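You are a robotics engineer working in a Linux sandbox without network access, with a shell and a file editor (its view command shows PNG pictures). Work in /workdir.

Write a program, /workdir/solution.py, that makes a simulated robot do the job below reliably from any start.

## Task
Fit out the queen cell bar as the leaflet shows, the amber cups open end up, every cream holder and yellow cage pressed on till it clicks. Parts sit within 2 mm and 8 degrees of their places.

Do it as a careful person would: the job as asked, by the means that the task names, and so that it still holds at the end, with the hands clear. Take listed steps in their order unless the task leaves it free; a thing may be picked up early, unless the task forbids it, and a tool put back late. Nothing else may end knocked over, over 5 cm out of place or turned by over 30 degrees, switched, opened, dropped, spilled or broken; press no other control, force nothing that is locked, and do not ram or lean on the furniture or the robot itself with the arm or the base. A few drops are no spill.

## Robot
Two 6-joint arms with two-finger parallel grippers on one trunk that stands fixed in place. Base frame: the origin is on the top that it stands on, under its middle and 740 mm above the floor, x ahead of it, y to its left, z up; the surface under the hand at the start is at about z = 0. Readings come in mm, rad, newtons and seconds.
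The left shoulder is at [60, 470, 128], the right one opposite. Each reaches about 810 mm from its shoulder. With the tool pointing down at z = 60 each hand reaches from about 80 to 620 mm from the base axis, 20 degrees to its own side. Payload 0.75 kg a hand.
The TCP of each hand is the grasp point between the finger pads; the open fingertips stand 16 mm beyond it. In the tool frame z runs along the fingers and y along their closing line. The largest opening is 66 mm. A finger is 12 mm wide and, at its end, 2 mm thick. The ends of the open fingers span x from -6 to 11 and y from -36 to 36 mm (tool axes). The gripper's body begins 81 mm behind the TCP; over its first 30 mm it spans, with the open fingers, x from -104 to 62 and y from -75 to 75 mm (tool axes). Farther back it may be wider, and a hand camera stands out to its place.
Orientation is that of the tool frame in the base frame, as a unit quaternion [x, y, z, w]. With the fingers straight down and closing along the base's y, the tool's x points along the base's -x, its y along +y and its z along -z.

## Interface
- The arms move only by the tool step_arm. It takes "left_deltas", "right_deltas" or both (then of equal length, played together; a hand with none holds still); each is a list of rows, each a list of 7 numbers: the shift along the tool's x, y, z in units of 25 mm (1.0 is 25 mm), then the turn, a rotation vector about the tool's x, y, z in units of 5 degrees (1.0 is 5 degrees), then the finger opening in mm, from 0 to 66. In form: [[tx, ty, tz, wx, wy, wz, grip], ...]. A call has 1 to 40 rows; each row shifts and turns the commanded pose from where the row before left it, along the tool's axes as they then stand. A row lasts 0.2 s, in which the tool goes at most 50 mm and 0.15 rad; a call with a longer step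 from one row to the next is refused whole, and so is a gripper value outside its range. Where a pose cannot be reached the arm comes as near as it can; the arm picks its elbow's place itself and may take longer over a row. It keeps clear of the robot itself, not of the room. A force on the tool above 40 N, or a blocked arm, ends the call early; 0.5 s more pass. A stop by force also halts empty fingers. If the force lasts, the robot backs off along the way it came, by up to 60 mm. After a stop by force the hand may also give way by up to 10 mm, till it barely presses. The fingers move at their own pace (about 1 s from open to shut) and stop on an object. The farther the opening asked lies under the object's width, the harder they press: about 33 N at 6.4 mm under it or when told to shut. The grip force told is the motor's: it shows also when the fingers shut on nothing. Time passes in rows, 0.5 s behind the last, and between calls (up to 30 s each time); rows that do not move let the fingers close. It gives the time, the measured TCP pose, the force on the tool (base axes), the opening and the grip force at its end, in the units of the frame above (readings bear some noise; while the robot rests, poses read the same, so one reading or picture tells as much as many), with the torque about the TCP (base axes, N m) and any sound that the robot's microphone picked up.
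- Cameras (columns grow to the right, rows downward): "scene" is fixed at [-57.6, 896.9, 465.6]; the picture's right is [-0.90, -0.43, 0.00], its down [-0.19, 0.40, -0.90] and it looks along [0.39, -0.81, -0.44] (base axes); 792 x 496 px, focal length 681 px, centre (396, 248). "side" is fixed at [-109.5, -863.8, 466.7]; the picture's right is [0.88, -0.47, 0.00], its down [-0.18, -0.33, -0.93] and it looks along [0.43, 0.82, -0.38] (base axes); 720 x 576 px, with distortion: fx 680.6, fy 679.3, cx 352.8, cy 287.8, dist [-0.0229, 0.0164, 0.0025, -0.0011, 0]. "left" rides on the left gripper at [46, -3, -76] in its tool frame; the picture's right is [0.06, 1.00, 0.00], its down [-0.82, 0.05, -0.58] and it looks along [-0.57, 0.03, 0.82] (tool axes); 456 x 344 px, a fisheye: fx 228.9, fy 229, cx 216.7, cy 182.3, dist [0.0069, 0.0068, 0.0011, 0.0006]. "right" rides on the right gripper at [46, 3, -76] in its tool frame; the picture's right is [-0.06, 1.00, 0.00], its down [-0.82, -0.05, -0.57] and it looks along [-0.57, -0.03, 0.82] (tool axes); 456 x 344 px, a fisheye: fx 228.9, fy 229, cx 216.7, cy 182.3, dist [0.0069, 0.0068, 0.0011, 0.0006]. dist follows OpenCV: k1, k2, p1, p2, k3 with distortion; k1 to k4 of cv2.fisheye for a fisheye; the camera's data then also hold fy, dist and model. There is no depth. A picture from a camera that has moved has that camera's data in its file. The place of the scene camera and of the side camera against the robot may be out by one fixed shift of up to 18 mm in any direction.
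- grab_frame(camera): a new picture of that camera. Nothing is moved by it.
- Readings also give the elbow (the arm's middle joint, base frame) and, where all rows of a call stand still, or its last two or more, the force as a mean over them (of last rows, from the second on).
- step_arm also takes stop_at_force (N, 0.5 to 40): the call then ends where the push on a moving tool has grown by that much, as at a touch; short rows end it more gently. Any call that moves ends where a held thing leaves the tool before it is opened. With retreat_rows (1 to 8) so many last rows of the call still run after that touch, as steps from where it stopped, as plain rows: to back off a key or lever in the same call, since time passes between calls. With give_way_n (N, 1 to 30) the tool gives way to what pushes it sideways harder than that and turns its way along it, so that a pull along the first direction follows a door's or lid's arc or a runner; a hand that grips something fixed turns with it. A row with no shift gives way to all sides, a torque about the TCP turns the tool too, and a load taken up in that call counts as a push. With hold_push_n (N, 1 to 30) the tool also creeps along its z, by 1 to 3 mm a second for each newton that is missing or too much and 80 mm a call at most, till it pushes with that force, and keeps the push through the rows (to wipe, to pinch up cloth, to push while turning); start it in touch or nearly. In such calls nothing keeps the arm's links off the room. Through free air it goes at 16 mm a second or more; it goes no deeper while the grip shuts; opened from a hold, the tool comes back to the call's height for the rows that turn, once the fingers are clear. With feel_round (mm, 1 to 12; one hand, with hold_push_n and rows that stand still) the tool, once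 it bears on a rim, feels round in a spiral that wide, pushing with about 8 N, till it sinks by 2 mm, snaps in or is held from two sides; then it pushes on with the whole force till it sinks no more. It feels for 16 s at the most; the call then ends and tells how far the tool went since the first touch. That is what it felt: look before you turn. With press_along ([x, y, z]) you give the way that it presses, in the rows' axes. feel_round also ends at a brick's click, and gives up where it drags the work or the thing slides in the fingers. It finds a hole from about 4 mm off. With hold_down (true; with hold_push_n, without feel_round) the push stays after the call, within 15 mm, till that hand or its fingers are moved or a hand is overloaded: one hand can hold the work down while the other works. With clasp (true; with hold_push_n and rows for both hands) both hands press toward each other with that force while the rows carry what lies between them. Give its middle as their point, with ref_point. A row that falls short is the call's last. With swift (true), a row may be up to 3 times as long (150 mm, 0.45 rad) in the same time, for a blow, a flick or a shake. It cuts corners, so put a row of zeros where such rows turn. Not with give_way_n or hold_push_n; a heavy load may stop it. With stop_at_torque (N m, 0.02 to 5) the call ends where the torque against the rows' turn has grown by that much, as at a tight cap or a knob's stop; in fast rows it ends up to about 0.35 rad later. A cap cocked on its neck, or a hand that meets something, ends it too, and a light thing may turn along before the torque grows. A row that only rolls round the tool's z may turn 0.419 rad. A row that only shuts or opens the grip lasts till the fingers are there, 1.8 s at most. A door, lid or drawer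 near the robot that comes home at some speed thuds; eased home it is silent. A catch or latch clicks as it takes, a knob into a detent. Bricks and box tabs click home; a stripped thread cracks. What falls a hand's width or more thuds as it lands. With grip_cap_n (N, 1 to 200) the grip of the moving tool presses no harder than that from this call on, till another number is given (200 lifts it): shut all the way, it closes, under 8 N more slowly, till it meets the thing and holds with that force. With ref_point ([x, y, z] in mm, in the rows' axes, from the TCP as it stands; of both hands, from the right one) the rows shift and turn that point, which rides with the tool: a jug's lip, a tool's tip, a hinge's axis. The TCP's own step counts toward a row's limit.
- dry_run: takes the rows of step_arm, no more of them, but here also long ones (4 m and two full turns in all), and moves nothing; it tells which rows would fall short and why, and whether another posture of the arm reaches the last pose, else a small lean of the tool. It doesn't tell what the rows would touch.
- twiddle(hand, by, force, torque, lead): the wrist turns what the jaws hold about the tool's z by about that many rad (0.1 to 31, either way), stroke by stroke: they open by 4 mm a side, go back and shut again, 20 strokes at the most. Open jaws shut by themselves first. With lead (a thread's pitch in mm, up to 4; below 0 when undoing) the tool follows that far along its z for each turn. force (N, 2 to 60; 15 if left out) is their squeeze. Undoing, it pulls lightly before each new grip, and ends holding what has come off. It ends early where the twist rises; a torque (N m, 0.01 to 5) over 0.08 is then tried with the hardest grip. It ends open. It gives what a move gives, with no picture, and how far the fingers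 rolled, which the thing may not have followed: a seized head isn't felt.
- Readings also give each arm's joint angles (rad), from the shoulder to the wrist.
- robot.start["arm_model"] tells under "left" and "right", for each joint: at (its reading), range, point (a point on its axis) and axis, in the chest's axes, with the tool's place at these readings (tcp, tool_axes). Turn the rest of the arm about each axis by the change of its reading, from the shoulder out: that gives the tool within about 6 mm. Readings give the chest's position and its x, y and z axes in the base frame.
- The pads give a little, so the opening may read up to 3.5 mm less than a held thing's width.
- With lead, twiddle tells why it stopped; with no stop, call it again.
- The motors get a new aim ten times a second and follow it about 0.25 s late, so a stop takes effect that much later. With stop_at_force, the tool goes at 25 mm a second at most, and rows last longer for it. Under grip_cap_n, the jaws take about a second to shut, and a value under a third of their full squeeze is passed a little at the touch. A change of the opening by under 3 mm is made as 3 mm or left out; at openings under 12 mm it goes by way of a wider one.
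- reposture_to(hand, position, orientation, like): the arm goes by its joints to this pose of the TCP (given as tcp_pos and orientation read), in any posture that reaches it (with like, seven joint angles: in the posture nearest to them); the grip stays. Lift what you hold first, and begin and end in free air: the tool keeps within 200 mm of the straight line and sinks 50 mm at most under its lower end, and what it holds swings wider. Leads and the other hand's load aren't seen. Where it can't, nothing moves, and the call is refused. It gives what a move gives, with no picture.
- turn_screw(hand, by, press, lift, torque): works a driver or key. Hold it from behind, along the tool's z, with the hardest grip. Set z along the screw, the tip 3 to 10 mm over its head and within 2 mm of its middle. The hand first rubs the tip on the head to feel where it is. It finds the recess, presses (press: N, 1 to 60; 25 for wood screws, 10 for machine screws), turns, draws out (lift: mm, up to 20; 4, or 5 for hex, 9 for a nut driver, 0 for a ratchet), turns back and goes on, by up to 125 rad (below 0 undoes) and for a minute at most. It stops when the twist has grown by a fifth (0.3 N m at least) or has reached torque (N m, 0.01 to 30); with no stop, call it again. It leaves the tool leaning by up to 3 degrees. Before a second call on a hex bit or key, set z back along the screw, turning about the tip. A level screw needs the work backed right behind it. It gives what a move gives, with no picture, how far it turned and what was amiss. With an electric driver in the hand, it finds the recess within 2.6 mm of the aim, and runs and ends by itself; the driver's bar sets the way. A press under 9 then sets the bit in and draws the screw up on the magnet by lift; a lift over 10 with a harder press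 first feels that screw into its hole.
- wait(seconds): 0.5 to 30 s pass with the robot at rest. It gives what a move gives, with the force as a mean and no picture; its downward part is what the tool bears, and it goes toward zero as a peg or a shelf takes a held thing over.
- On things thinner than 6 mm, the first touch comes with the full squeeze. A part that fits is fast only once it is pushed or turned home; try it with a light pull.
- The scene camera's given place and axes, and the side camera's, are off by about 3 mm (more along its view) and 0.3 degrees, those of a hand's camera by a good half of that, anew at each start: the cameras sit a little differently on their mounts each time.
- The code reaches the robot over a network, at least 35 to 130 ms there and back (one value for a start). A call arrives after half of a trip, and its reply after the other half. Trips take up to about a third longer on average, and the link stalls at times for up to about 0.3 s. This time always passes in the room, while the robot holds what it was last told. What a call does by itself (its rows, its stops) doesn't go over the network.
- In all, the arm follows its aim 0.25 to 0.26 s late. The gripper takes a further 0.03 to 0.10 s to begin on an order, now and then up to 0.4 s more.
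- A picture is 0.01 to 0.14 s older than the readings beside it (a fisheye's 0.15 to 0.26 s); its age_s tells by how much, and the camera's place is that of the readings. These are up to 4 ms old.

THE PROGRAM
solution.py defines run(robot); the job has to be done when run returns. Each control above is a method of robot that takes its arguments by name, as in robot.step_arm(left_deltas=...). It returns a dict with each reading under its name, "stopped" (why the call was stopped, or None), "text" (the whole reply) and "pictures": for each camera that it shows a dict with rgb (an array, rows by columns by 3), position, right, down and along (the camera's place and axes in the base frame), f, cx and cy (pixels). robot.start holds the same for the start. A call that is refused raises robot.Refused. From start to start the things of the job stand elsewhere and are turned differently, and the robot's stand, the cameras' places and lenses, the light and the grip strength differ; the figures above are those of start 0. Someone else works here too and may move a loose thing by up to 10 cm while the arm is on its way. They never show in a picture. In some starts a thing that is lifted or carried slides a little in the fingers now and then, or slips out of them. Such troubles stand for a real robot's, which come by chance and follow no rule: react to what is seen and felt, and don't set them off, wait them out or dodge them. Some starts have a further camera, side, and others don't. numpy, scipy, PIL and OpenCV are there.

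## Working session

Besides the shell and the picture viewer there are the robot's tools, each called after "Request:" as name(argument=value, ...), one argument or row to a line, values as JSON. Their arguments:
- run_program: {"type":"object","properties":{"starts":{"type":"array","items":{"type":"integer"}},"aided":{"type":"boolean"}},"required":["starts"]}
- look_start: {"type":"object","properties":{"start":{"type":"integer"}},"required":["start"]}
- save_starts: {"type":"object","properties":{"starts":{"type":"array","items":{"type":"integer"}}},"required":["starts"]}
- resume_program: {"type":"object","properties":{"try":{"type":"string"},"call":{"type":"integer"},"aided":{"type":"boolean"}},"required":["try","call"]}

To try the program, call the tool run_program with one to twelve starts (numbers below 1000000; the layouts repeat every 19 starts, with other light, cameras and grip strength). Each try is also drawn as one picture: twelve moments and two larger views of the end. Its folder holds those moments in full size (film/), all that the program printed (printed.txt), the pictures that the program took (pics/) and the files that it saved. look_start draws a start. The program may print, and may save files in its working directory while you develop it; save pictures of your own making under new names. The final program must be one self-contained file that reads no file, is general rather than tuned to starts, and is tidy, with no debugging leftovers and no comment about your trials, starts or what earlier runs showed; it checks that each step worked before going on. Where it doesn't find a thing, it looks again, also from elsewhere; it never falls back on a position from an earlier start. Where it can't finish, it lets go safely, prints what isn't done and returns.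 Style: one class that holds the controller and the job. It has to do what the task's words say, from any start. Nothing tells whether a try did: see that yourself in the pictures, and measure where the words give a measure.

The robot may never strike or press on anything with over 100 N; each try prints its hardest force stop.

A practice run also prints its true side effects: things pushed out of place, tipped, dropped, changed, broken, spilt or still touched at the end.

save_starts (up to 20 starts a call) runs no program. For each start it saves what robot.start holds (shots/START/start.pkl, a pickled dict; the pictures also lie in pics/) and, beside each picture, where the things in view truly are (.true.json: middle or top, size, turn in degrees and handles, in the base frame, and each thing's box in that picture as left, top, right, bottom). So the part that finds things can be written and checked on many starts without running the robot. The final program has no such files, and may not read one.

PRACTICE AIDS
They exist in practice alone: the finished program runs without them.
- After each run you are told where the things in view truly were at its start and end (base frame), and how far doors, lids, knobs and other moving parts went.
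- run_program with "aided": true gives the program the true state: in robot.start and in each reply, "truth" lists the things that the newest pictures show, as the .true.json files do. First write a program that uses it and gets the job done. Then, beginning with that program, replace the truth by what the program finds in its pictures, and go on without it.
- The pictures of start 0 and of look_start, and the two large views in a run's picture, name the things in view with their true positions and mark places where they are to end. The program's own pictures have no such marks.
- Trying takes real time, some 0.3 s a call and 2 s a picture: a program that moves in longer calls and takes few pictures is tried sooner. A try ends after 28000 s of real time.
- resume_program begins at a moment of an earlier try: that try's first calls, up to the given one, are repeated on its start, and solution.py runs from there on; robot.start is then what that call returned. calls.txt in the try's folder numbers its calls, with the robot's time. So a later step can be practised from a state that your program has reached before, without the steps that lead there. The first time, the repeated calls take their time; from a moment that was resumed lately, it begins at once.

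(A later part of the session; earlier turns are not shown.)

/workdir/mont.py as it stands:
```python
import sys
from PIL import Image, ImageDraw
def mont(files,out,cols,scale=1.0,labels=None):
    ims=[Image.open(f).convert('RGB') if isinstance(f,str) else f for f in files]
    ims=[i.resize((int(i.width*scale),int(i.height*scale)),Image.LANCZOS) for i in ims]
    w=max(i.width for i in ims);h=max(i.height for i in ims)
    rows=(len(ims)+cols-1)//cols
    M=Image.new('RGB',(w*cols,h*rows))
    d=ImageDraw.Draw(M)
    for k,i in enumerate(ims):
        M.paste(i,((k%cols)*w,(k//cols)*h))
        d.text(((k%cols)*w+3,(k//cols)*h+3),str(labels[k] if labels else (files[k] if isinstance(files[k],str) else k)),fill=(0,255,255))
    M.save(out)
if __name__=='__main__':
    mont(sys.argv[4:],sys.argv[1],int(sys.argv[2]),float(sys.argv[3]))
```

Request:
run_program(
  starts=[0],
  aided=true,
)

```text
start 0: the program ran to its end; ended at 48 s after 60 calls; force stops 0; side effects: none; picture: runs/003_start0/film.png
truly, at the start (base frame, mm): amber cell cup middle [529.0, 314.0, 7.0], turned -157.0 degrees; amber cell cup middle [280.0, 326.0, 12.0], turned -144.0 degrees; amber cell cup middle [267.0, 255.0, 12.0], turned -161.0 degrees; amber cell cup middle [240.0, 212.0, 12.0], turned -100.0 degrees; cream cup holder middle [359.0, 495.0, 8.0], turned -147.0 degrees; yellow roller cage middle [276.0, -359.0, 12.0], turned 105.0 degrees; cream cup holder middle [275.0, 463.0, 8.0], turned -74.0 degrees; yellow roller cage middle [422.0, -8.0, 12.0], turned -56.0 degrees; cream cup holder middle [325.0, 227.0, 13.0], turned 38.0 degrees; yellow roller cage middle [443.0, -408.0, 12.0], turned 53.0 degrees; cream cup holder middle [414.0, -68.0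, 8.0], turned 120.0 degrees; yellow roller cage middle [374.0, -464.0, 12.0], turned -100.0 degrees; green parts board middle [283.0, 281.0, 3.0], turned -100.0 degrees; leaflet middle [641.0, 43.0, 133.0], turned -99.0 degrees; peg board middle [360.0, -300.0, 11.0], turned -90.0 degrees
truly, at the end (base frame, mm): amber cell cup middle [529.0, 314.0, 7.0], turned -157.0 degrees; amber cell cup middle [280.0, 326.0, 12.0], turned -144.0 degrees; amber cell cup middle [267.0, 255.0, 12.0], turned -161.0 degrees; amber cell cup middle [240.0, 212.0, 12.0], turned -100.0 degrees; cream cup holder middle [359.0, 495.0, 8.0], turned -147.0 degrees; yellow roller cage middle [276.0, -359.0, 12.0], turned 105.0 degrees; cream cup holder middle [275.0, 463.0, 8.0], turned -74.0 degrees; yellow roller cage middle [422.0, -8.0, 12.0], turned -56.0 degrees; cream cup holder middle [325.0, 227.0, 13.0], turned 38.0 degrees; yellow roller cage middle [443.0, -408.0, 12.0], turned 53.0 degrees; cream cup holder middle [414.0, -68.0, 8.0], turned 120.0 degrees; yellow roller cage middle [374.0, -464.0, 12.0], turned -100.0 degrees; green parts board middle [283.0, 281.0, 3.0], turned -100.0 degrees; peg board middle [360.0, -300.0, 11.0], turned -90.0 degrees; leaflet middle [641.0, 43.0, 133.0], turned -99.0 degrees
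: [5.0, 18.0]}, {'name': 'amber cell cup', 'centre': [240.0, 212.0, 12.0], 'size': [12.0, 12.0, 13.0], 'yaw': -100.0, 'tilt': 0, 'foot_top_z': [5.0, 18.0]}, {'name': 'cream cup holder', 'centre': [359.0, 495.0, 8.0], 'size': [22.0, 22.0, 16.0], 'yaw': -147.0, 'tilt': 0, 'foot_top_z': [0.0, 16.0]}, {'name': 'yellow roller cage', 'centre': [276.0, -359.0, 12.0], 'size': [23.0, 23.0, 68.0], 'yaw': 105.0, 'tilt': 90, 'foot_top_z': [0.0, 23.0]}, {'name': 'cream cup holder', 'centre': [275.0, 463.0, 8.0], 'size': [22.0, 22.0, 16.0], 'yaw': -74.0, 'tilt': 0, 'foot_top_z': [0.0, 16.0]}, {'name': 'yellow roller cage', 'centre': [422.0, -8.0, 12.0], 'size': [23.0, 23.0, 68.0], 'yaw': -56.0, 'tilt': 90, 'foot_top_z': [0.0, 23.0]}, {'name': 'cream cup holder', 'centre': [325.0, 227.0, 13.0], 'size': [22.0, 22.0, 16.0], 'yaw': 38.0, 'tilt': 0, 'foot_top_z': [5.0, 21.0]}, {'name': 'yellow roller cage', 'centre': [443.0, -408.0, 12.0], 'size': [23.0, 23.0, 68.0], 'yaw': 53.0, 'tilt': 90, 'foot_top_z': [0.0, 23.0]}, {'name': 'cream cup holder', 'centre': [414.0, -68.0, 8.0], 'size': [22.0, 22.0, 16.0], 'yaw': 120.0, 'tilt': 0, 'foot_top_z': [0.0, 16.0]}, {'name': 'yellow roller cage', 'centre': [374.0, -464.0, 12.0], 'size': [23.0, 23.0, 68.0], 'yaw': -100.0, 'tilt': 90, 'foot_top_z': [0.0, 23.0]}, {'name': 'green parts board', 'centre': [283.0, 281.0, 3.0], 'size': [220.0, 120.0, 5.0], 'yaw': -100.0, 'tilt': 0, 'foot_top_z': [0.0, 5.0]}, {'name': 'peg board', 'centre': [360.0, -300.0, 11.0], 'size': [200.0, 50.0, 22.0], 'yaw': -90.0, 'tilt': 0, 'foot_top_z': [0.0, 22.0]}, {'name': 'leaflet', 'centre': [641.0, 43.0, 133.0], 'size': [420.0, 193.0, 265.0], 'yaw': -99.0, 'tilt': 0, 'foot_top_z': [0.0, 265.0]}], 'pictures': {}}
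t: 47.6
left_tcp_pos: [267.3, 257.6, 97.2]
left_orientation: [-0.001, 1.0, 0.004, -0.002]
left_ft_force: [-0.2, 0.7, -2.3]
left_mean force: [-1.21, 1.09, -2.61]
left_moment: [-0.05, -0.06, 0.05]
left_opening: 25.1
left_grasp_force: 0.0
left_joint angles: [0.798, -0.093, 0.0, 2.133, -0.002, 1.114, 0.799]
left_elbow: [82.0, 447.0, 432.1]
right_tcp_pos: [373.0, -459.9, 68.3]
right_orientation: [0.0, 1.0, 0.01, 0.0]
right_ft_force: [1.2, 1.3, 1.1]
right_mean force: [2.15, 0.7, 0.91]
right_moment: [-0.03, 0.05, -0.05]
right_opening: 66.0
right_grasp_force: 0.0
right_joint angles: [0.021, 0.0, 0.0, 2.135, 0.023, 1.007, 0.007]
right_elbow: [119.0, -469.0, 428.0]
chest position: [0.1, 0.1, 127.9]
chest axes: [[1.0, 0.0, 0.0], [0.0, 1.0, 0.0], [0.0, 0.0, 1.0]]
```

```bash
cd /workdir; ls runs/003_start0 runs/003_start0/pics | head -70; cut -c1-260 runs/003_start0/printed.txt | head -110; head -5 runs/003_start0/calls.txt
```

```text
runs/003_start0:
calls.txt
film
film.png
log.pkl
pics
printed.txt
solution.py

runs/003_start0/pics:
000_left.json
000_left.png
000_right.json
000_right.png
000_scene.json
000_scene.png
000_side.json
000_side.png
002_right.json
002_right.png
005_left.json
005_left.png
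009_left.json
009_left.png
011_left.json
011_left.png
014_left.json
014_left.png
043_left.json
043_left.png
046_left.json
046_left.png
048_left.json
048_left.png
050_left.json
050_left.png
052_left.json
052_left.png
055_left.json
055_left.png
057_left.json
057_left.png
059_right.json
059_right.png
062_right.json
062_right.png
064_right.json
064_right.png
065_scene.json
065_scene.png
066_side.json
066_side.png
/workdir/runs/003_start0 ['Refused', 'start']
move right t 3.0 cmd [ 300. -330.  230.] err [-0.6  0.1 -0.8] [ 0.5 -0.1 -0.1] F [2.8, 2.8, 3.0] op 66.0 None real 0.8
t: 3.0
left_tcp_pos: [296.7, 295.4, 279.9]
left_orientation: [0.002, 1.0, 0.006, -0.007]
left_ft_force: [1.4, -0.6, 0.6]
left_moment: [0.06, 0.1, 0.0]
left_opening: 66.0
left_grasp_force: 0.1
left_joint angles: [0.635, -0.192, 0.0, 1.609, 0.0, 1.744, 0.632]
left_elbow: [60.9, 469.0, 434.0]
right_tcp_pos: [299.4, -329.9, 229.2]
right_orientation: [0.001, 1.0, 0.004, 0.001]
right_ft_force: [2.8, 2.8, 3.0]
right_moment: [-0.1, 0.02, -0.1]
right_opening: 66.0
right_grasp_force: 0.0
right_joint angles: [0.524, -0.272, 0.0, 1.857, 0.009, 1.553, 0.524]
right_elbow: [40.0, -482.2, 432.8]
right joints allow a turn about the tool's z of: [2.443, -3.491]
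chest position: [0.1, 0.1, 127.9]
chest axes: [[1.0, 0.0, 0.0], [0.0, 1.0, 0.0], [0.0, 0.0, 1.0]]
['stopped', 'text', 't', 'left_tcp_pos', 'left_orientation', 'left_ft_force', 'left_moment', 'left_opening', 'left_grasp_force', 'left_joint angles', 'left_elbow', 'right_tcp_pos', 'right_orientation', 'right_ft_force', 'right_moment', 'right_opening', 'right_
taken
['stopped', 'text', 'taken', 'truth', 'pictures']
move left t 5.0 cmd [260. 150. 200.] err [ 0.3  3.6 -1.8] [ 0.8  0.3 -0.1] F [-2.6, 6.4, -3.9] op 66.0 None real 0.6
move left t 5.8 cmd [260. 150. 200.] err [ 0.6  3.3 -1.7] [ 0.8  0.2 -0.1] F [-3.4, 4.8, -3.1] op 66.0 None real 0.2
move left t 6.6 cmd [260. 150. 200.] err [ 0.6  3.1 -1.6] [ 0.8  0.2 -0.1] F [-2.6, 4.7, -1.5] op 66.0 None real 0.2
move left t 8.3 cmd [240.  30. 150.] err [ 2.1  2.9 -1.2] [ 0.9  0.1 -0.2] F [-2.7, 8.7, -2.6] op 66.0 None real 0.5
move left t 9.3 cmd [240.  30. 100.] err [ 3.5 -0.9  4.9] [ 0.1 -0.3 -0.2] F [1.0, -0.9, 2.2] op 66.0 None real 0.3
move left t 10.2 cmd [240.  30.  75.] err [ 3.3 -1.   4.4] [ 0.1 -0.3 -0.2] F [1.3, -1.3, 2.8] op 66.0 None real 0.2
move left t 11.0 cmd [242.  30.  75.] err [ 1.3 -0.9  2.5] [ 0.3 -0.2 -0.2] F [-0.4, 0.5, 0.5] op 66.0 None real 0.2
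move left t 11.7 cmd [244.  30.  75.] err [-0.6 -0.9  1.2] [ 0.5 -0.2 -0.2] F [-2.2, 3.3, 0.3] op 66.0 None real 0.2
move left t 12.5 cmd [246.  30.  75.] err [-0.4  0.2  0. ] [ 0.6 -0.1  0.1] F [-2.5, 5.9, 0.2] op 66.0 None real 0.2
move left t 13.2 cmd [248.  30.  75.] err [-1.1  1.1 -1.3] [ 0.7 -0.1  0. ] F [-1.7, 4.1, -0.4] op 66.0 None real 0.2
move left t 14.0 cmd [246.  30.  75.] err [ 1.4  0.7 -1.4] [ 0.6 -0.1  0. ] F [-2.2, 2.3, 0.8] op 66.0 None real 0.2
move left t 14.8 cmd [244.  30.  75.] err [ 3.4  0.7 -1.4] [ 0.5 -0.1  0. ] F [2.0, -1.2, 1.1] op 66.0 None real 0.2
move left t 15.5 cmd [242.  30.  75.] err [ 5.4  0.3 -2.1] [ 0.3 -0.2  0. ] F [2.6, -4.9, 0.6] op 66.0 None real 0.2
move left t 16.3 cmd [240.  30.  75.] err [ 5.3  0.5 -3.2] [ 0.6 -0.1 -0.1] F [1.8, -5.9, 1.4] op 66.0 None real 0.3
move left t 17.0 cmd [240.  32.  75.] err [ 4.4  0.6 -6.2] [ 0.9  0.  -0.1] F [4.1, -7.3, 0.2] op 66.0 None real 0.2
move left t 17.8 cmd [240.  34.  75.] err [ 3.7  0.  -8.3] [ 1.1  0.1 -0.1] F [3.9, -9.3, -0.4] op 66.0 None real 0.2
move left t 18.6 cmd [240.  36.  75.] err [ 2.8 -0.2 -8.8] [ 1.1  0.1 -0.1] F [4.1, -8.1, -0.7] op 66.0 None real 0.2
move left t 19.3 cmd [240.  38.  75.] err [ 2.  -0.3 -8.3] [ 1.1  0.1 -0.1] F [3.7, -8.6, -0.8] op 66.0 None real 0.3
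move left t 20.1 cmd [240.  36.  75.] err [ 2.   1.7 -8.3] [ 1.1  0.1 -0.1] F [1.8, -4.7, -0.7] op 66.0 None real 0.3
move left t 20.8 cmd [240.  34.  75.] err [ 1.8  4.1 -8.1] [ 1.3  0.2 -0.1] F [-1.2, 4.3, -2.3] op 66.0 None real 0.3
move left t 21.6 cmd [240.  32.  75.] err [ 2.7  4.4 -5.8] [ 1.   0.1 -0.1] F [-2.3, 6.0, -3.5] op 66.0 None real 0.4
move left t 22.3 cmd [240.  30.  75.] err [ 3.2  4.4 -2.4] [ 0.7 -0.1 -0.1] F [-2.2, 7.6, -0.9] op 66.0 None real 0.2
move left t 23.1 cmd [240.  30.  77.] err [ 3.   4.  -3.6] [ 0.8  0.  -0.1] F [-2.7, 7.8, -1.1] op 66.0 None real 0.2
move left t 23.9 cmd [240.  30.  79.] err [ 2.8  4.1 -4.6] [ 0.9  0.  -0.1] F [-1.2, 6.9, -1.3] op 66.0 None real 0.2
move left t 24.6 cmd [240.  30.  81.] err [ 2.6  4.5 -5.6] [ 1.1  0.1 -0.1] F [-1.7, 6.4, -1.5] op 66.0 None real 0.2
move left t 25.4 cmd [240.  30.  83.] err [ 2.5  4.6 -7.2] [ 1.1  0.1 -0.1] F [-2.3, 5.7, -1.6] op 66.0 None real 0.2
move left t 26.1 cmd [240.  30.  81.] err [ 2.7  3.8 -4.3] [ 1.1  0.1 -0.1] F [-1.3, 5.0, -1.4] op 66.0 None real 0.2
move left t 26.9 cmd [240.  30.  79.] err [ 3.   3.  -2.5] [ 0.8  0.  -0.1] F [-1.5, 3.1, -0.5] op 66.0 None real 0.4
move left t 27.6 cmd [240.  30.  77.] err [ 3.4  1.5 -0.4] [ 0.3 -0.2 -0.1] F [-0.3, 2.1, 0.9] op 66.0 None real 0.3
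move left t 28.4 cmd [240.  30.  75.] err [4.  0.9 1.5] [ 0.2 -0.3 -0.1] F [0.2, -1.7, 0.7] op 66.0 None real 0.3
move left t 29.9 cmd [240.  30. 110.] err [ 0.6  1.9 -2.6] [ 0.8 -0.5 -0.1] F [-4.9, 9.1, -1.3] op 66.0 None real 0.6
move left t 32.4 cmd [240.  30. 110.] err [ 2.7 -0.5 -8.1] [1.3 0.  0. ] F [3.0, -8.7, -0.4] op 66.0 None real 0.9
move left t 34.8 cmd [325. 227.  80.] err [ 2.2 -1.5 -3. ] [ 0.3 -0.2  0.2] F [5.0, -5.1, -1.8] op 66.0 None real 0.9
move left t 35.6 cmd [325. 227.  55.] err [ 2.  -1.7  4.4] [-0.5 -0.7  0.1] F [0.0, 0.0, 2.0] op 66.0 None real 0.3
move left t 36.8 cmd [267. 255.  55.] err [ 4.2  0.2 -1. ] [ 0.2 -0.1 -0.1] F [4.6, -3.0, -0.9] op 66.0 None real 0.4
move left t 38.4 cmd [267. 255. 100.] err [-0.4  3.6 -5.1] [0.7 0.3 0.1] F [-0.6, 0.5, -3.9] op 0.0 None real 0.6
move left t 40.2 cmd [267. 255. 100.] err [-0.3  3.1 -4.6] [0.6 0.3 0.1] F [1.3, -0.7, -2.7] op 25.1 None real 0.4
move right t 42.2 cmd [ 276. -359.   80.] err [-0.8  2.8  3.1] [ 0.9 -0.6  0.2] F [-0.4, 0.8, 1.7] op 66.0 None real 0.6
move right t 43.8 cmd [ 360. -300.   80.] err [-4.  -1.3 -0.3] [0.6 0.  0.2] F [-4.8, -3.0, -1.8] op 66.0 None real 0.4
move right t 45.8 cmd [ 374. -464.   70.] err [-0.9  4.1 -1.6] [1.1 0.  0. ] F [2.1, 0.8, 0.8] op 66.0 None real 0.5
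{'stopped': None, 'text': 'left hand would fall short: row 1 (row 1: joint 2 at its end (1 is at the shoulder); short by 72.0 mm and 0.0 rad; no clear posture reaches the last pose from here)', 'left hand would fall short': 'row 1 (row 1: joint 2 at its end (1
t: 47.6
left_tcp_pos: [267.3, 257.6, 97.2]
left_orientation: [-0.001, 1.0, 0.004, -0.002]
left_ft_force: [-0.2, 0.7, -2.3]
left_mean force: [-1.21, 1.09, -2.61]
left_moment: [-0.05, -0.06, 0.05]
left_opening: 25.1
left_grasp_force: 0.0
left_joint angles: [0.798, -0.093, 0.0, 2.133, -0.002, 1.114, 0.799]
left_elbow: [82.0, 447.0, 432.1]
right_tcp_pos: [373.0, -459.9, 68.3]
right_orientation: [0.0, 1.0, 0.01, 0.0]
right_ft_force: [1.2, 1.3, 1.1]
right_mean force: [2.15, 0.7, 0.91]
right_moment: [-0.03, 0.05, -0.05]
right_opening: 66.0
right_grasp_force: 0.0
right_joint angles: [0.021, 0.0, 0.0, 2.135, 0.023, 1.007, 0.007]
right_elbow: [119.0, -469.0, 428.0]
chest position: [0.1, 0.1, 127.9]
chest axes: [[1.0, 0.0, 0.0], [0.0, 1.0, 0.0], [0.0, 0.0, 1.0]]
1 3.0 s step_arm
2 3.0 s grab_frame
3 5.0 s step_arm
4 5.1 s grab_frame
5 5.8 s step_arm
```

```bash
cd /workdir && P=runs/003_start0/pics; python3 mont.py v/a.png 2 2 $P/{009,014,043,046}_left.png; python3 mont.py v/b.png 2 2 $P/{050,052,055,057}_left.png;  python3 mont.py v/c.png 2 2 $P/{002,059,062,064}_right.png
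```

```text
(no output)
```

View /workdir/v/a.png

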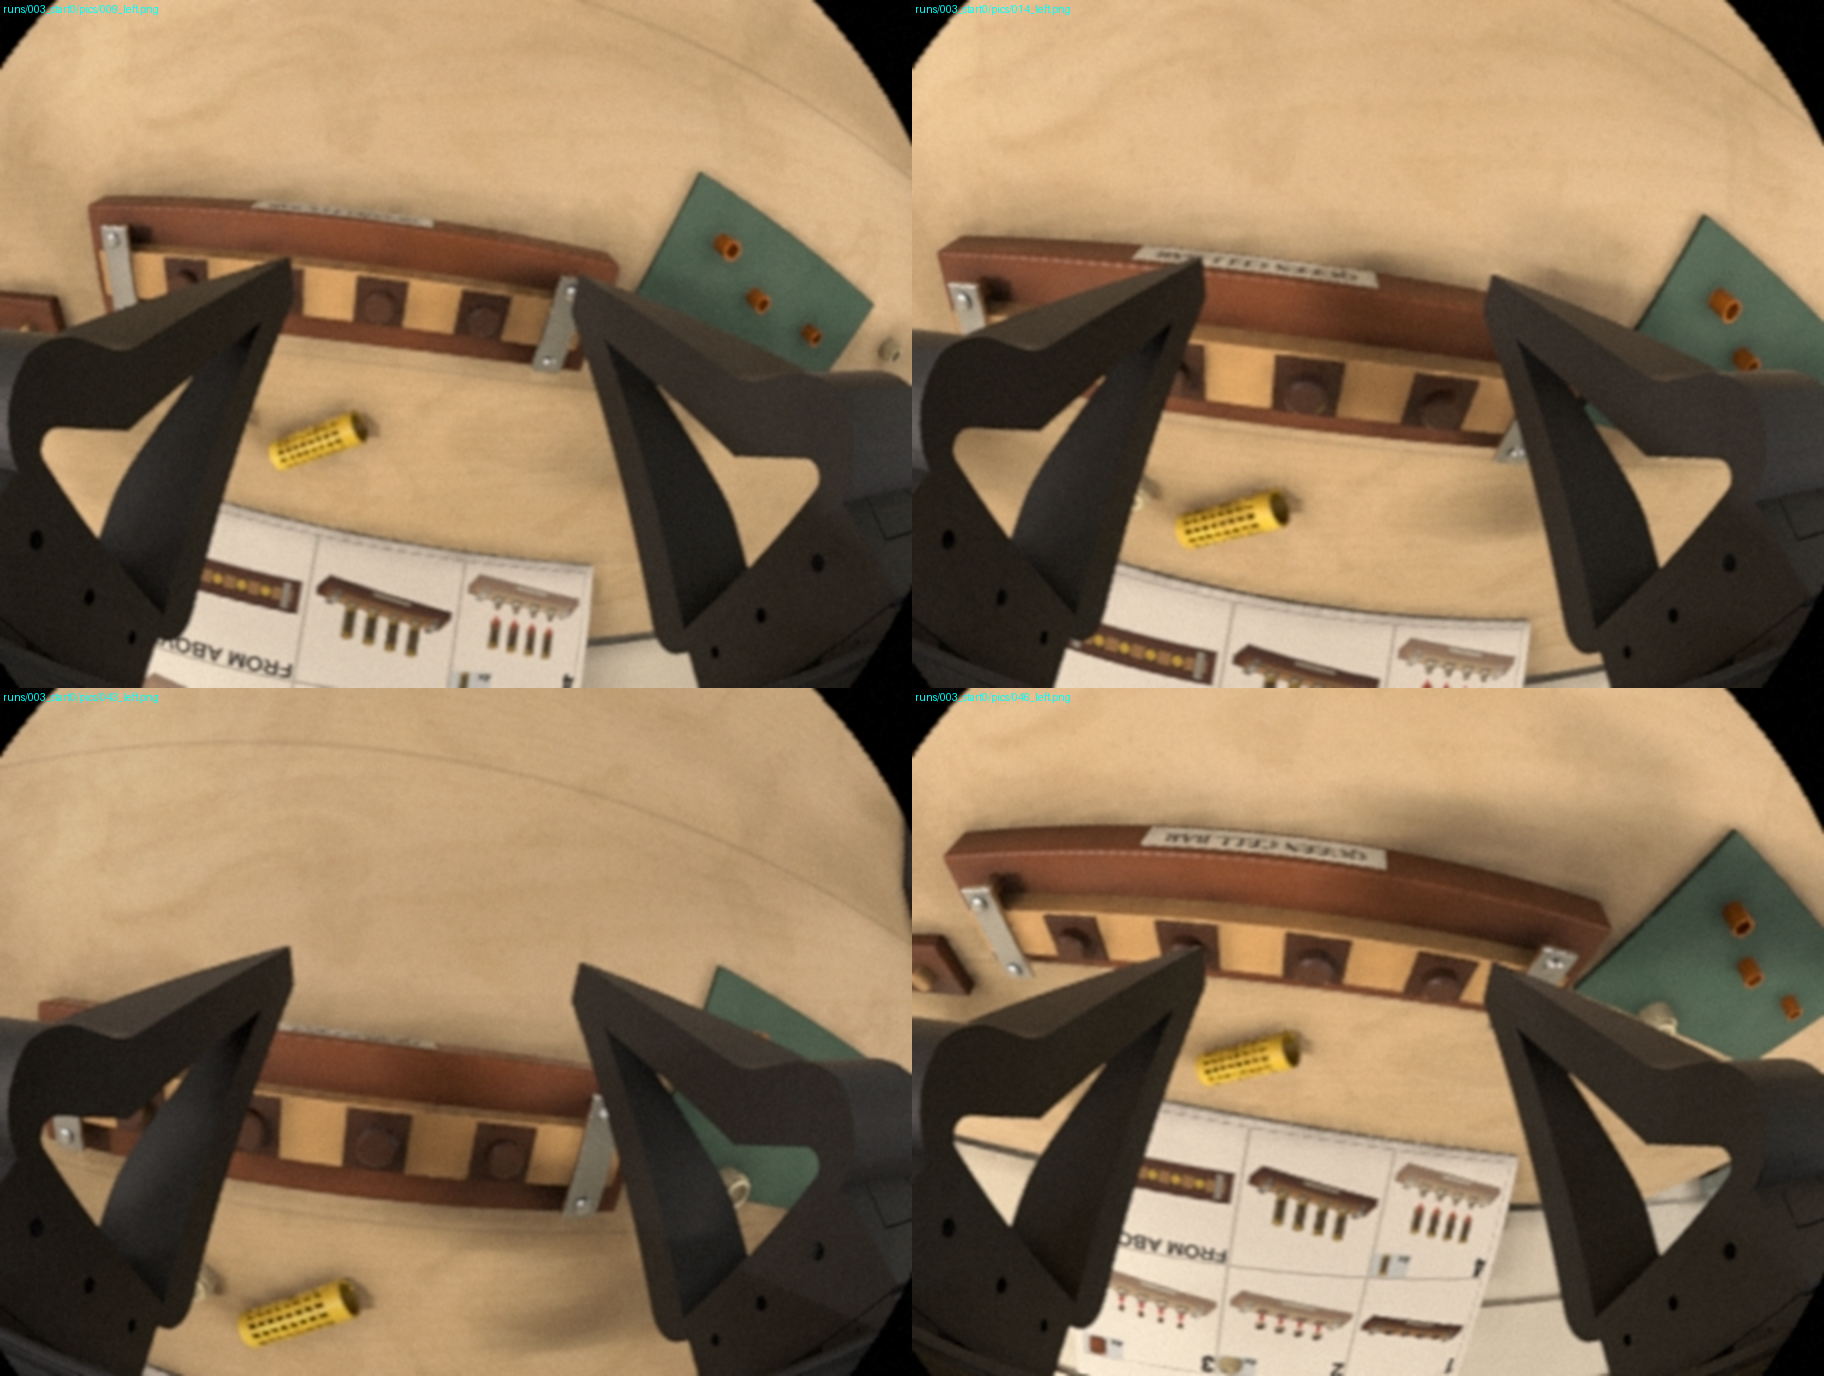

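View /workdir/v/b.png

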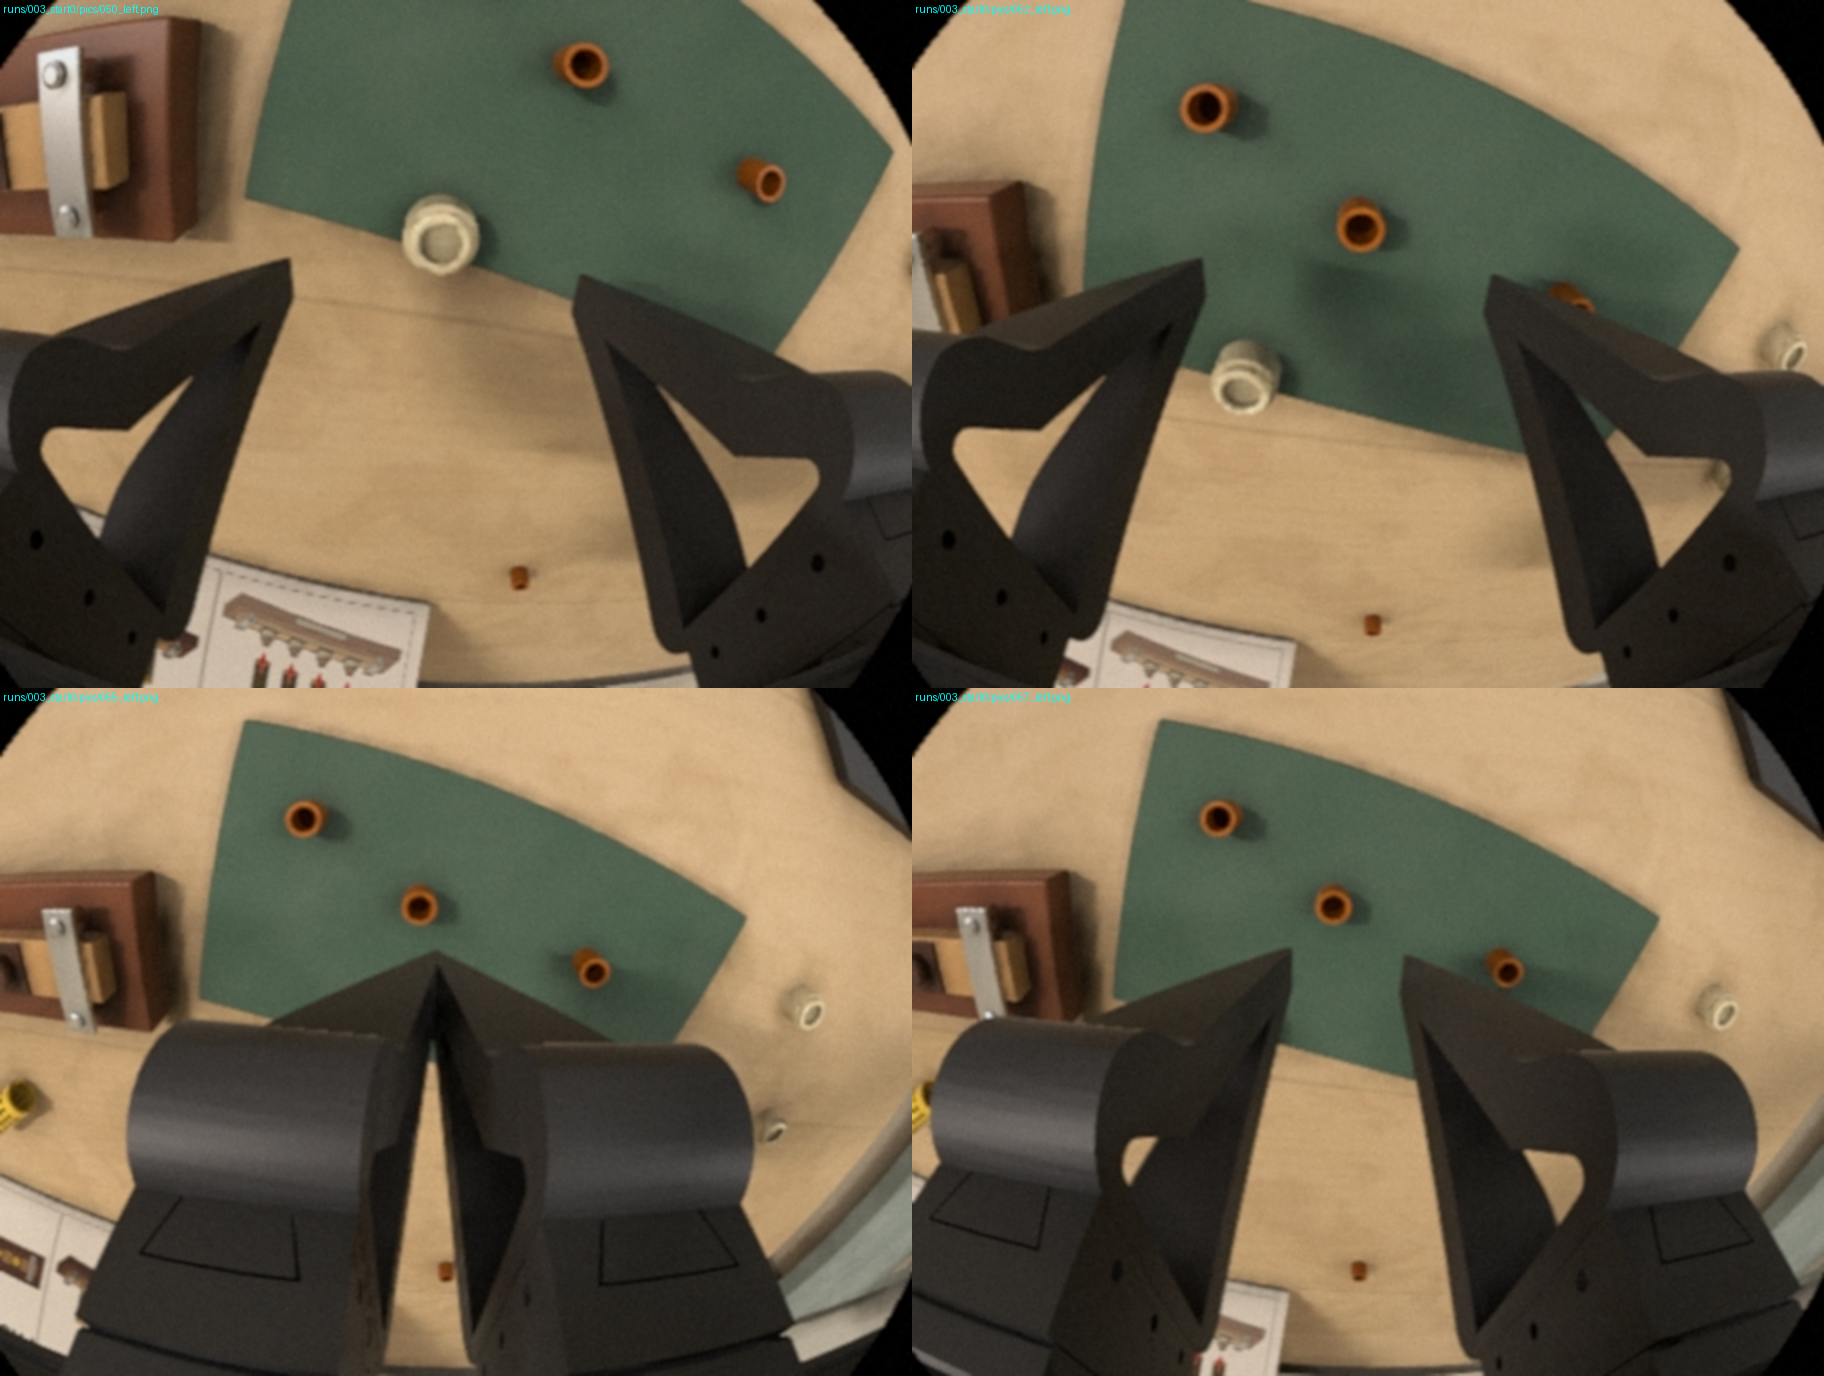

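View /workdir/v/c.png

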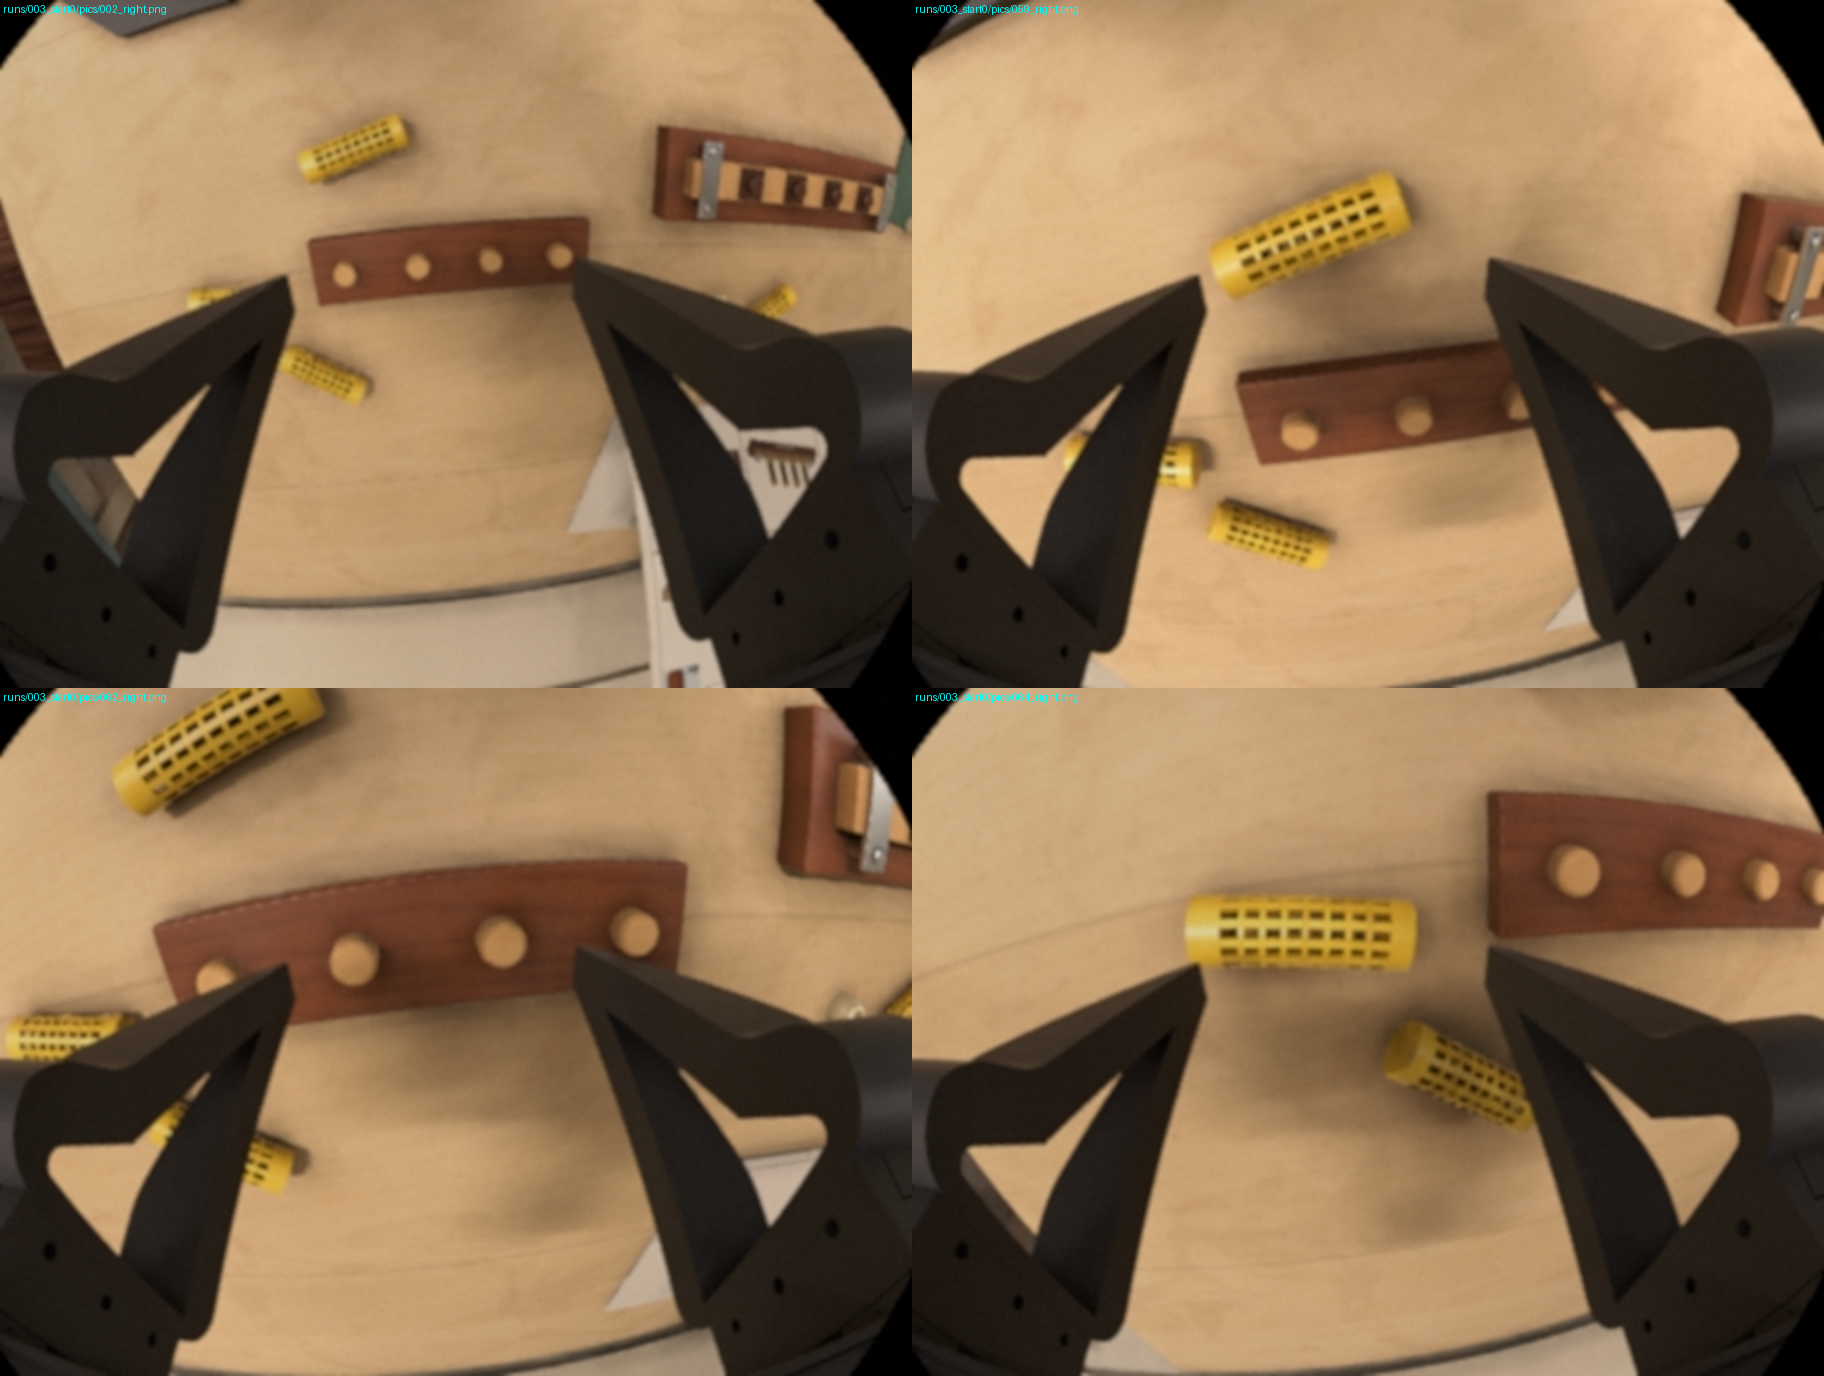

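```bash
cd /workdir && cat > dv.py <<'E'
import numpy as np, pickle, json, cv2
from scipy.spatial.transform import Rotation as Rot
from scipy.optimize import least_squares
np.set_printoptions(precision=2,suppress=True,linewidth=200)
def campose(p):
    R=np.array([p['right'],p['down'],p['along']],float).T
    u,_,vt=np.linalg.svd(R); return np.array(p['position'],float),u@vt
def proj(p,Xc):
    Xc=np.atleast_2d(Xc)
    if p.get('model')=='fisheye':
        r=np.hypot(Xc[:,0],Xc[:,1]); th=np.arctan2(r,Xc[:,2]); k=p['dist']
        td=th*(1+k[0]*th**2+k[1]*th**4+k[2]*th**6+k[3]*th**8)
        return np.c_[p['f']*td*Xc[:,0]/r+p['cx'],p['fy']*td*Xc[:,1]/r+p['cy']]
    x=Xc[:,:2]/Xc[:,2:]
    if 'dist' in p:
        k=p['dist'];r2=(x**2).sum(1);rad=1+k[0]*r2+k[1]*r2**2+k[4]*r2**3
        x=np.c_[x[:,0]*rad+2*k[2]*x[:,0]*x[:,1]+k[3]*(r2+2*x[:,0]**2),x[:,1]*rad+k[2]*(r2+2*x[:,1]**2)+2*k[3]*x[:,0]*x[:,1]]
    return np.c_[p['f']*x[:,0]+p['cx'],p.get('fy',p['f'])*x[:,1]+p['cy']]
E
python3 -c "
from dv import *
L=pickle.load(open('runs/003_start0/log.pkl','rb'))
for e in L:
  if 'pictures' in e and e['tag']=='pic':
    for c,p in e['pictures'].items():
      C,R=campose(p)
      T=[t for t in e['truth'] if 'box' in t or 'boxes' in t]
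      if e is L[2]: print(e['truth'][:3], p.keys())
      print(c,len(T))
"
python3 -c "
from dv import *
for s in range(0,19,3):
 for c in ('left','right','scene'):
  p=json.load(open(f'shots/{s}/pics/000_{c}.json'));T=json.load(open(f'shots/{s}/pics/000_{c}.true.json'))['things']
  C,R=campose(p)
  o=[]
  for t in T:
    if 'box' in t and t['size'][2]<20:
      b=t['box'];o.append(np.array([(b[0]+b[2])/2,(b[1]+b[3])/2])-proj(p,(np.array(t['centre'])-C)@R)[0])
  print(s,c,np.array(o).round(1).tolist())
"
```

```text
[{'name': 'amber cell cup', 'centre': [529.0, 314.0, 7.0], 'size': [12.0, 12.0, 13.0], 'yaw': -157.0, 'tilt': 0, 'foot_top_z': [0.0, 13.0]}, {'name': 'amber cell cup', 'centre': [280.0, 326.0, 12.0], 'size': [12.0, 12.0, 13.0], 'yaw': -144.0, 'tilt': 0, 'foot_top_z': [5.0, 18.0]}, {'name': 'amber cell cup', 'centre': [267.0, 255.0, 12.0], 'size': [12.0, 12.0, 13.0], 'yaw': -161.0, 'tilt': 0, 'foot_top_z': [5.0, 18.0]}] dict_keys(['position', 'right', 'down', 'along', 'f', 'cx', 'cy', 'fy', 'dist', 'model', 'age_s', 'rgb'])
right 0
left 0
left 0
left 0
left 0
left 0
left 0
left 0
left 0
left 0
left 0
left 0
right 0
right 0
right 0
scene 0
side 0
0 left [[0.3, 2.5], [2.4, -1.6], [4.1, -5.1], [-8.4, 9.0], [-3.1, 10.5], [-2.0, -4.5], [-8.1, -17.2], [3.6, 0.4]]
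0 right [[-12.2, 11.0], [-11.0, 12.9], [-10.2, 14.7], [-13.3, 6.6], [-15.9, 8.4], [-10.6, 11.5], [-1.5, 12.0], [-23.0, 4.6]]
0 scene [[-5.9, -7.0], [-3.9, -7.0], [-3.6, -6.5], [-3.6, -6.6], [-6.0, -5.4], [-5.2, -5.8], [-4.0, -6.2], [-3.0, -6.7], [-9.5, 1.5]]
3 left [[-4.2, -3.0], [1.3, 4.0], [0.9, 7.2], [2.9, 12.3], [0.5, -0.9], [5.1, 4.5], [4.1, 7.1], [2.3, 10.6]]
3 right [[5.5, -9.6], [5.2, -8.6], [4.1, -5.0], [5.3, -12.1], [7.0, -9.1], [5.5, -8.3], [-3.6, -17.5]]
3 scene [[-2.8, -1.6], [-5.1, -3.2], [-4.3, -4.0], [-3.9, -4.6], [-5.8, -0.1], [-6.1, -1.9], [-5.1, -2.8], [1.2, -3.3], [-16.3, 7.0]]
6 left [[-3.0, -9.5], [-4.1, -9.0], [-5.3, -8.9], [-5.8, -5.8], [-1.1, -10.2], [-3.2, -8.7], [-8.8, -6.0], [-8.6, -3.3], [-6.5, -4.4]]
6 right [[-5.3, 2.0], [-4.8, 1.9], [-4.6, 2.5], [-4.4, 3.3], [-5.8, 1.7], [-4.2, 4.8], [-3.8, 3.7], [-13.9, -5.0]]
6 scene [[-2.6, -1.1], [-1.6, -2.3], [-1.8, -2.4], [-3.0, -2.7], [-7.5, 1.6], [-3.2, -0.7], [-1.4, -3.1], [-1.8, -3.0], [-11.5, 6.5]]
9 left [[-4.4, 3.2], [-4.5, 3.4], [-4.4, 3.6], [-3.8, 3.6], [-4.1, 4.0], [-3.4, 3.2], [-3.6, 4.3], [-17.0, 16.2]]
9 right [[-15.9, 10.2], [-14.5, 10.6], [-13.1, 10.3], [-10.3, 12.3], [-19.2, 7.1], [-15.9, 9.7], [-17.4, 6.5], [-13.1, 7.3], [-30.0, 5.9]]
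9 scene [[3.1, -3.9], [3.4, -4.6], [3.8, -4.5], [3.2, -4.6], [3.5, -3.7], [3.3, -3.7], [3.3, -3.6], [4.2, -4.2], [2.8, -2.5]]
12 left [[-1.1, 8.0], [-0.0, 7.9], [0.1, 8.0], [0.3, 5.3], [-0.9, 6.8], [-1.0, 8.0], [-0.4, 7.9], [0.8, 4.4], [-4.1, 13.4]]
12 right [[7.8, -13.3], [3.1, -17.4], [3.8, -16.5], [6.2, -14.6], [7.6, -14.5], [6.9, -15.8], [0.2, -14.5], [-26.7, -11.5]]
12 scene [[8.9, -1.1], [10.8, -2.0], [9.3, -2.0], [6.9, -1.7], [8.2, -0.4], [8.9, 0.4], [8.5, -0.3], [5.8, -1.0], [18.8, 11.6]]
15 left [[-14.6, -11.5], [-13.6, -10.3], [-13.6, -9.5], [-13.4, -12.0], [-14.5, -11.0], [-13.6, -9.3], [-14.9, -4.7], [-11.1, -9.8]]
15 right [[5.3, 0.2], [5.8, 1.2], [5.7, 1.5], [4.6, 0.3], [4.6, 0.7], [4.9, 0.6], [-0.4, -4.5]]
15 scene [[-5.3, 3.5], [-5.6, 2.5], [-5.3, 1.5], [-3.0, 0.9], [-6.5, 3.3], [-5.8, 3.9], [-4.5, 1.5], [-3.0, 2.0], [-5.6, 3.0]]
18 left [[1.3, -10.0], [-1.7, -9.4], [-3.9, -8.5], [-3.8, -1.5], [-0.2, -7.6], [-0.5, -8.8], [-5.0, -6.3], [-0.2, -3.3], [1.5, 24.1]]
18 right [[3.5, 16.8], [5.5, 15.4], [4.0, 8.3], [-1.0, 15.1], [1.6, 16.5], [4.8, 15.0], [-0.7, 9.7], [-16.8, 15.6]]
18 scene [[14.8, -9.3], [11.3, -7.5], [9.7, -6.7], [8.8, -5.2], [11.4, -6.9], [11.6, -7.1], [9.9, -6.9], [9.5, -5.2], [16.4, 0.8]]
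```

```bash
cd /workdir && cat > top.py <<'E'
from dv import *
from PIL import Image
from mont import mont
ims=[]
for s in range(19):
    st=pickle.load(open(f'shots/{s}/start.pkl','rb'))
    p=st['pictures']['scene'];C,R=campose(p)
    xs=np.arange(520,60,-1.5);ys=np.arange(300,-400,-1.5)
    Y,X=np.meshgrid(ys,xs)
    P=np.c_[X.ravel(),Y.ravel(),np.full(X.size,32.)]
    uv=proj(p,(P-C)@R).reshape(*X.shape,2).astype(np.float32)
    im=cv2.remap(p['rgb'],uv[...,0],uv[...,1],cv2.INTER_CUBIC)
    for y in range(-300,300,100):
        c=int((300-y)/1.5);cv2.line(im,(c,0),(c,im.shape[0]),(0,0,255) if y else (255,0,0),1)
    for x in range(100,500,100):
        c=int((520-x)/1.5);cv2.line(im,(0,c),(im.shape[1],c),(0,0,255) if x!=300 else (255,0,0),1)
    ims.append(Image.fromarray(im))
mont(ims,'v/a.png',4,1)
E
python3 top.py
```

```text
(no output)
```

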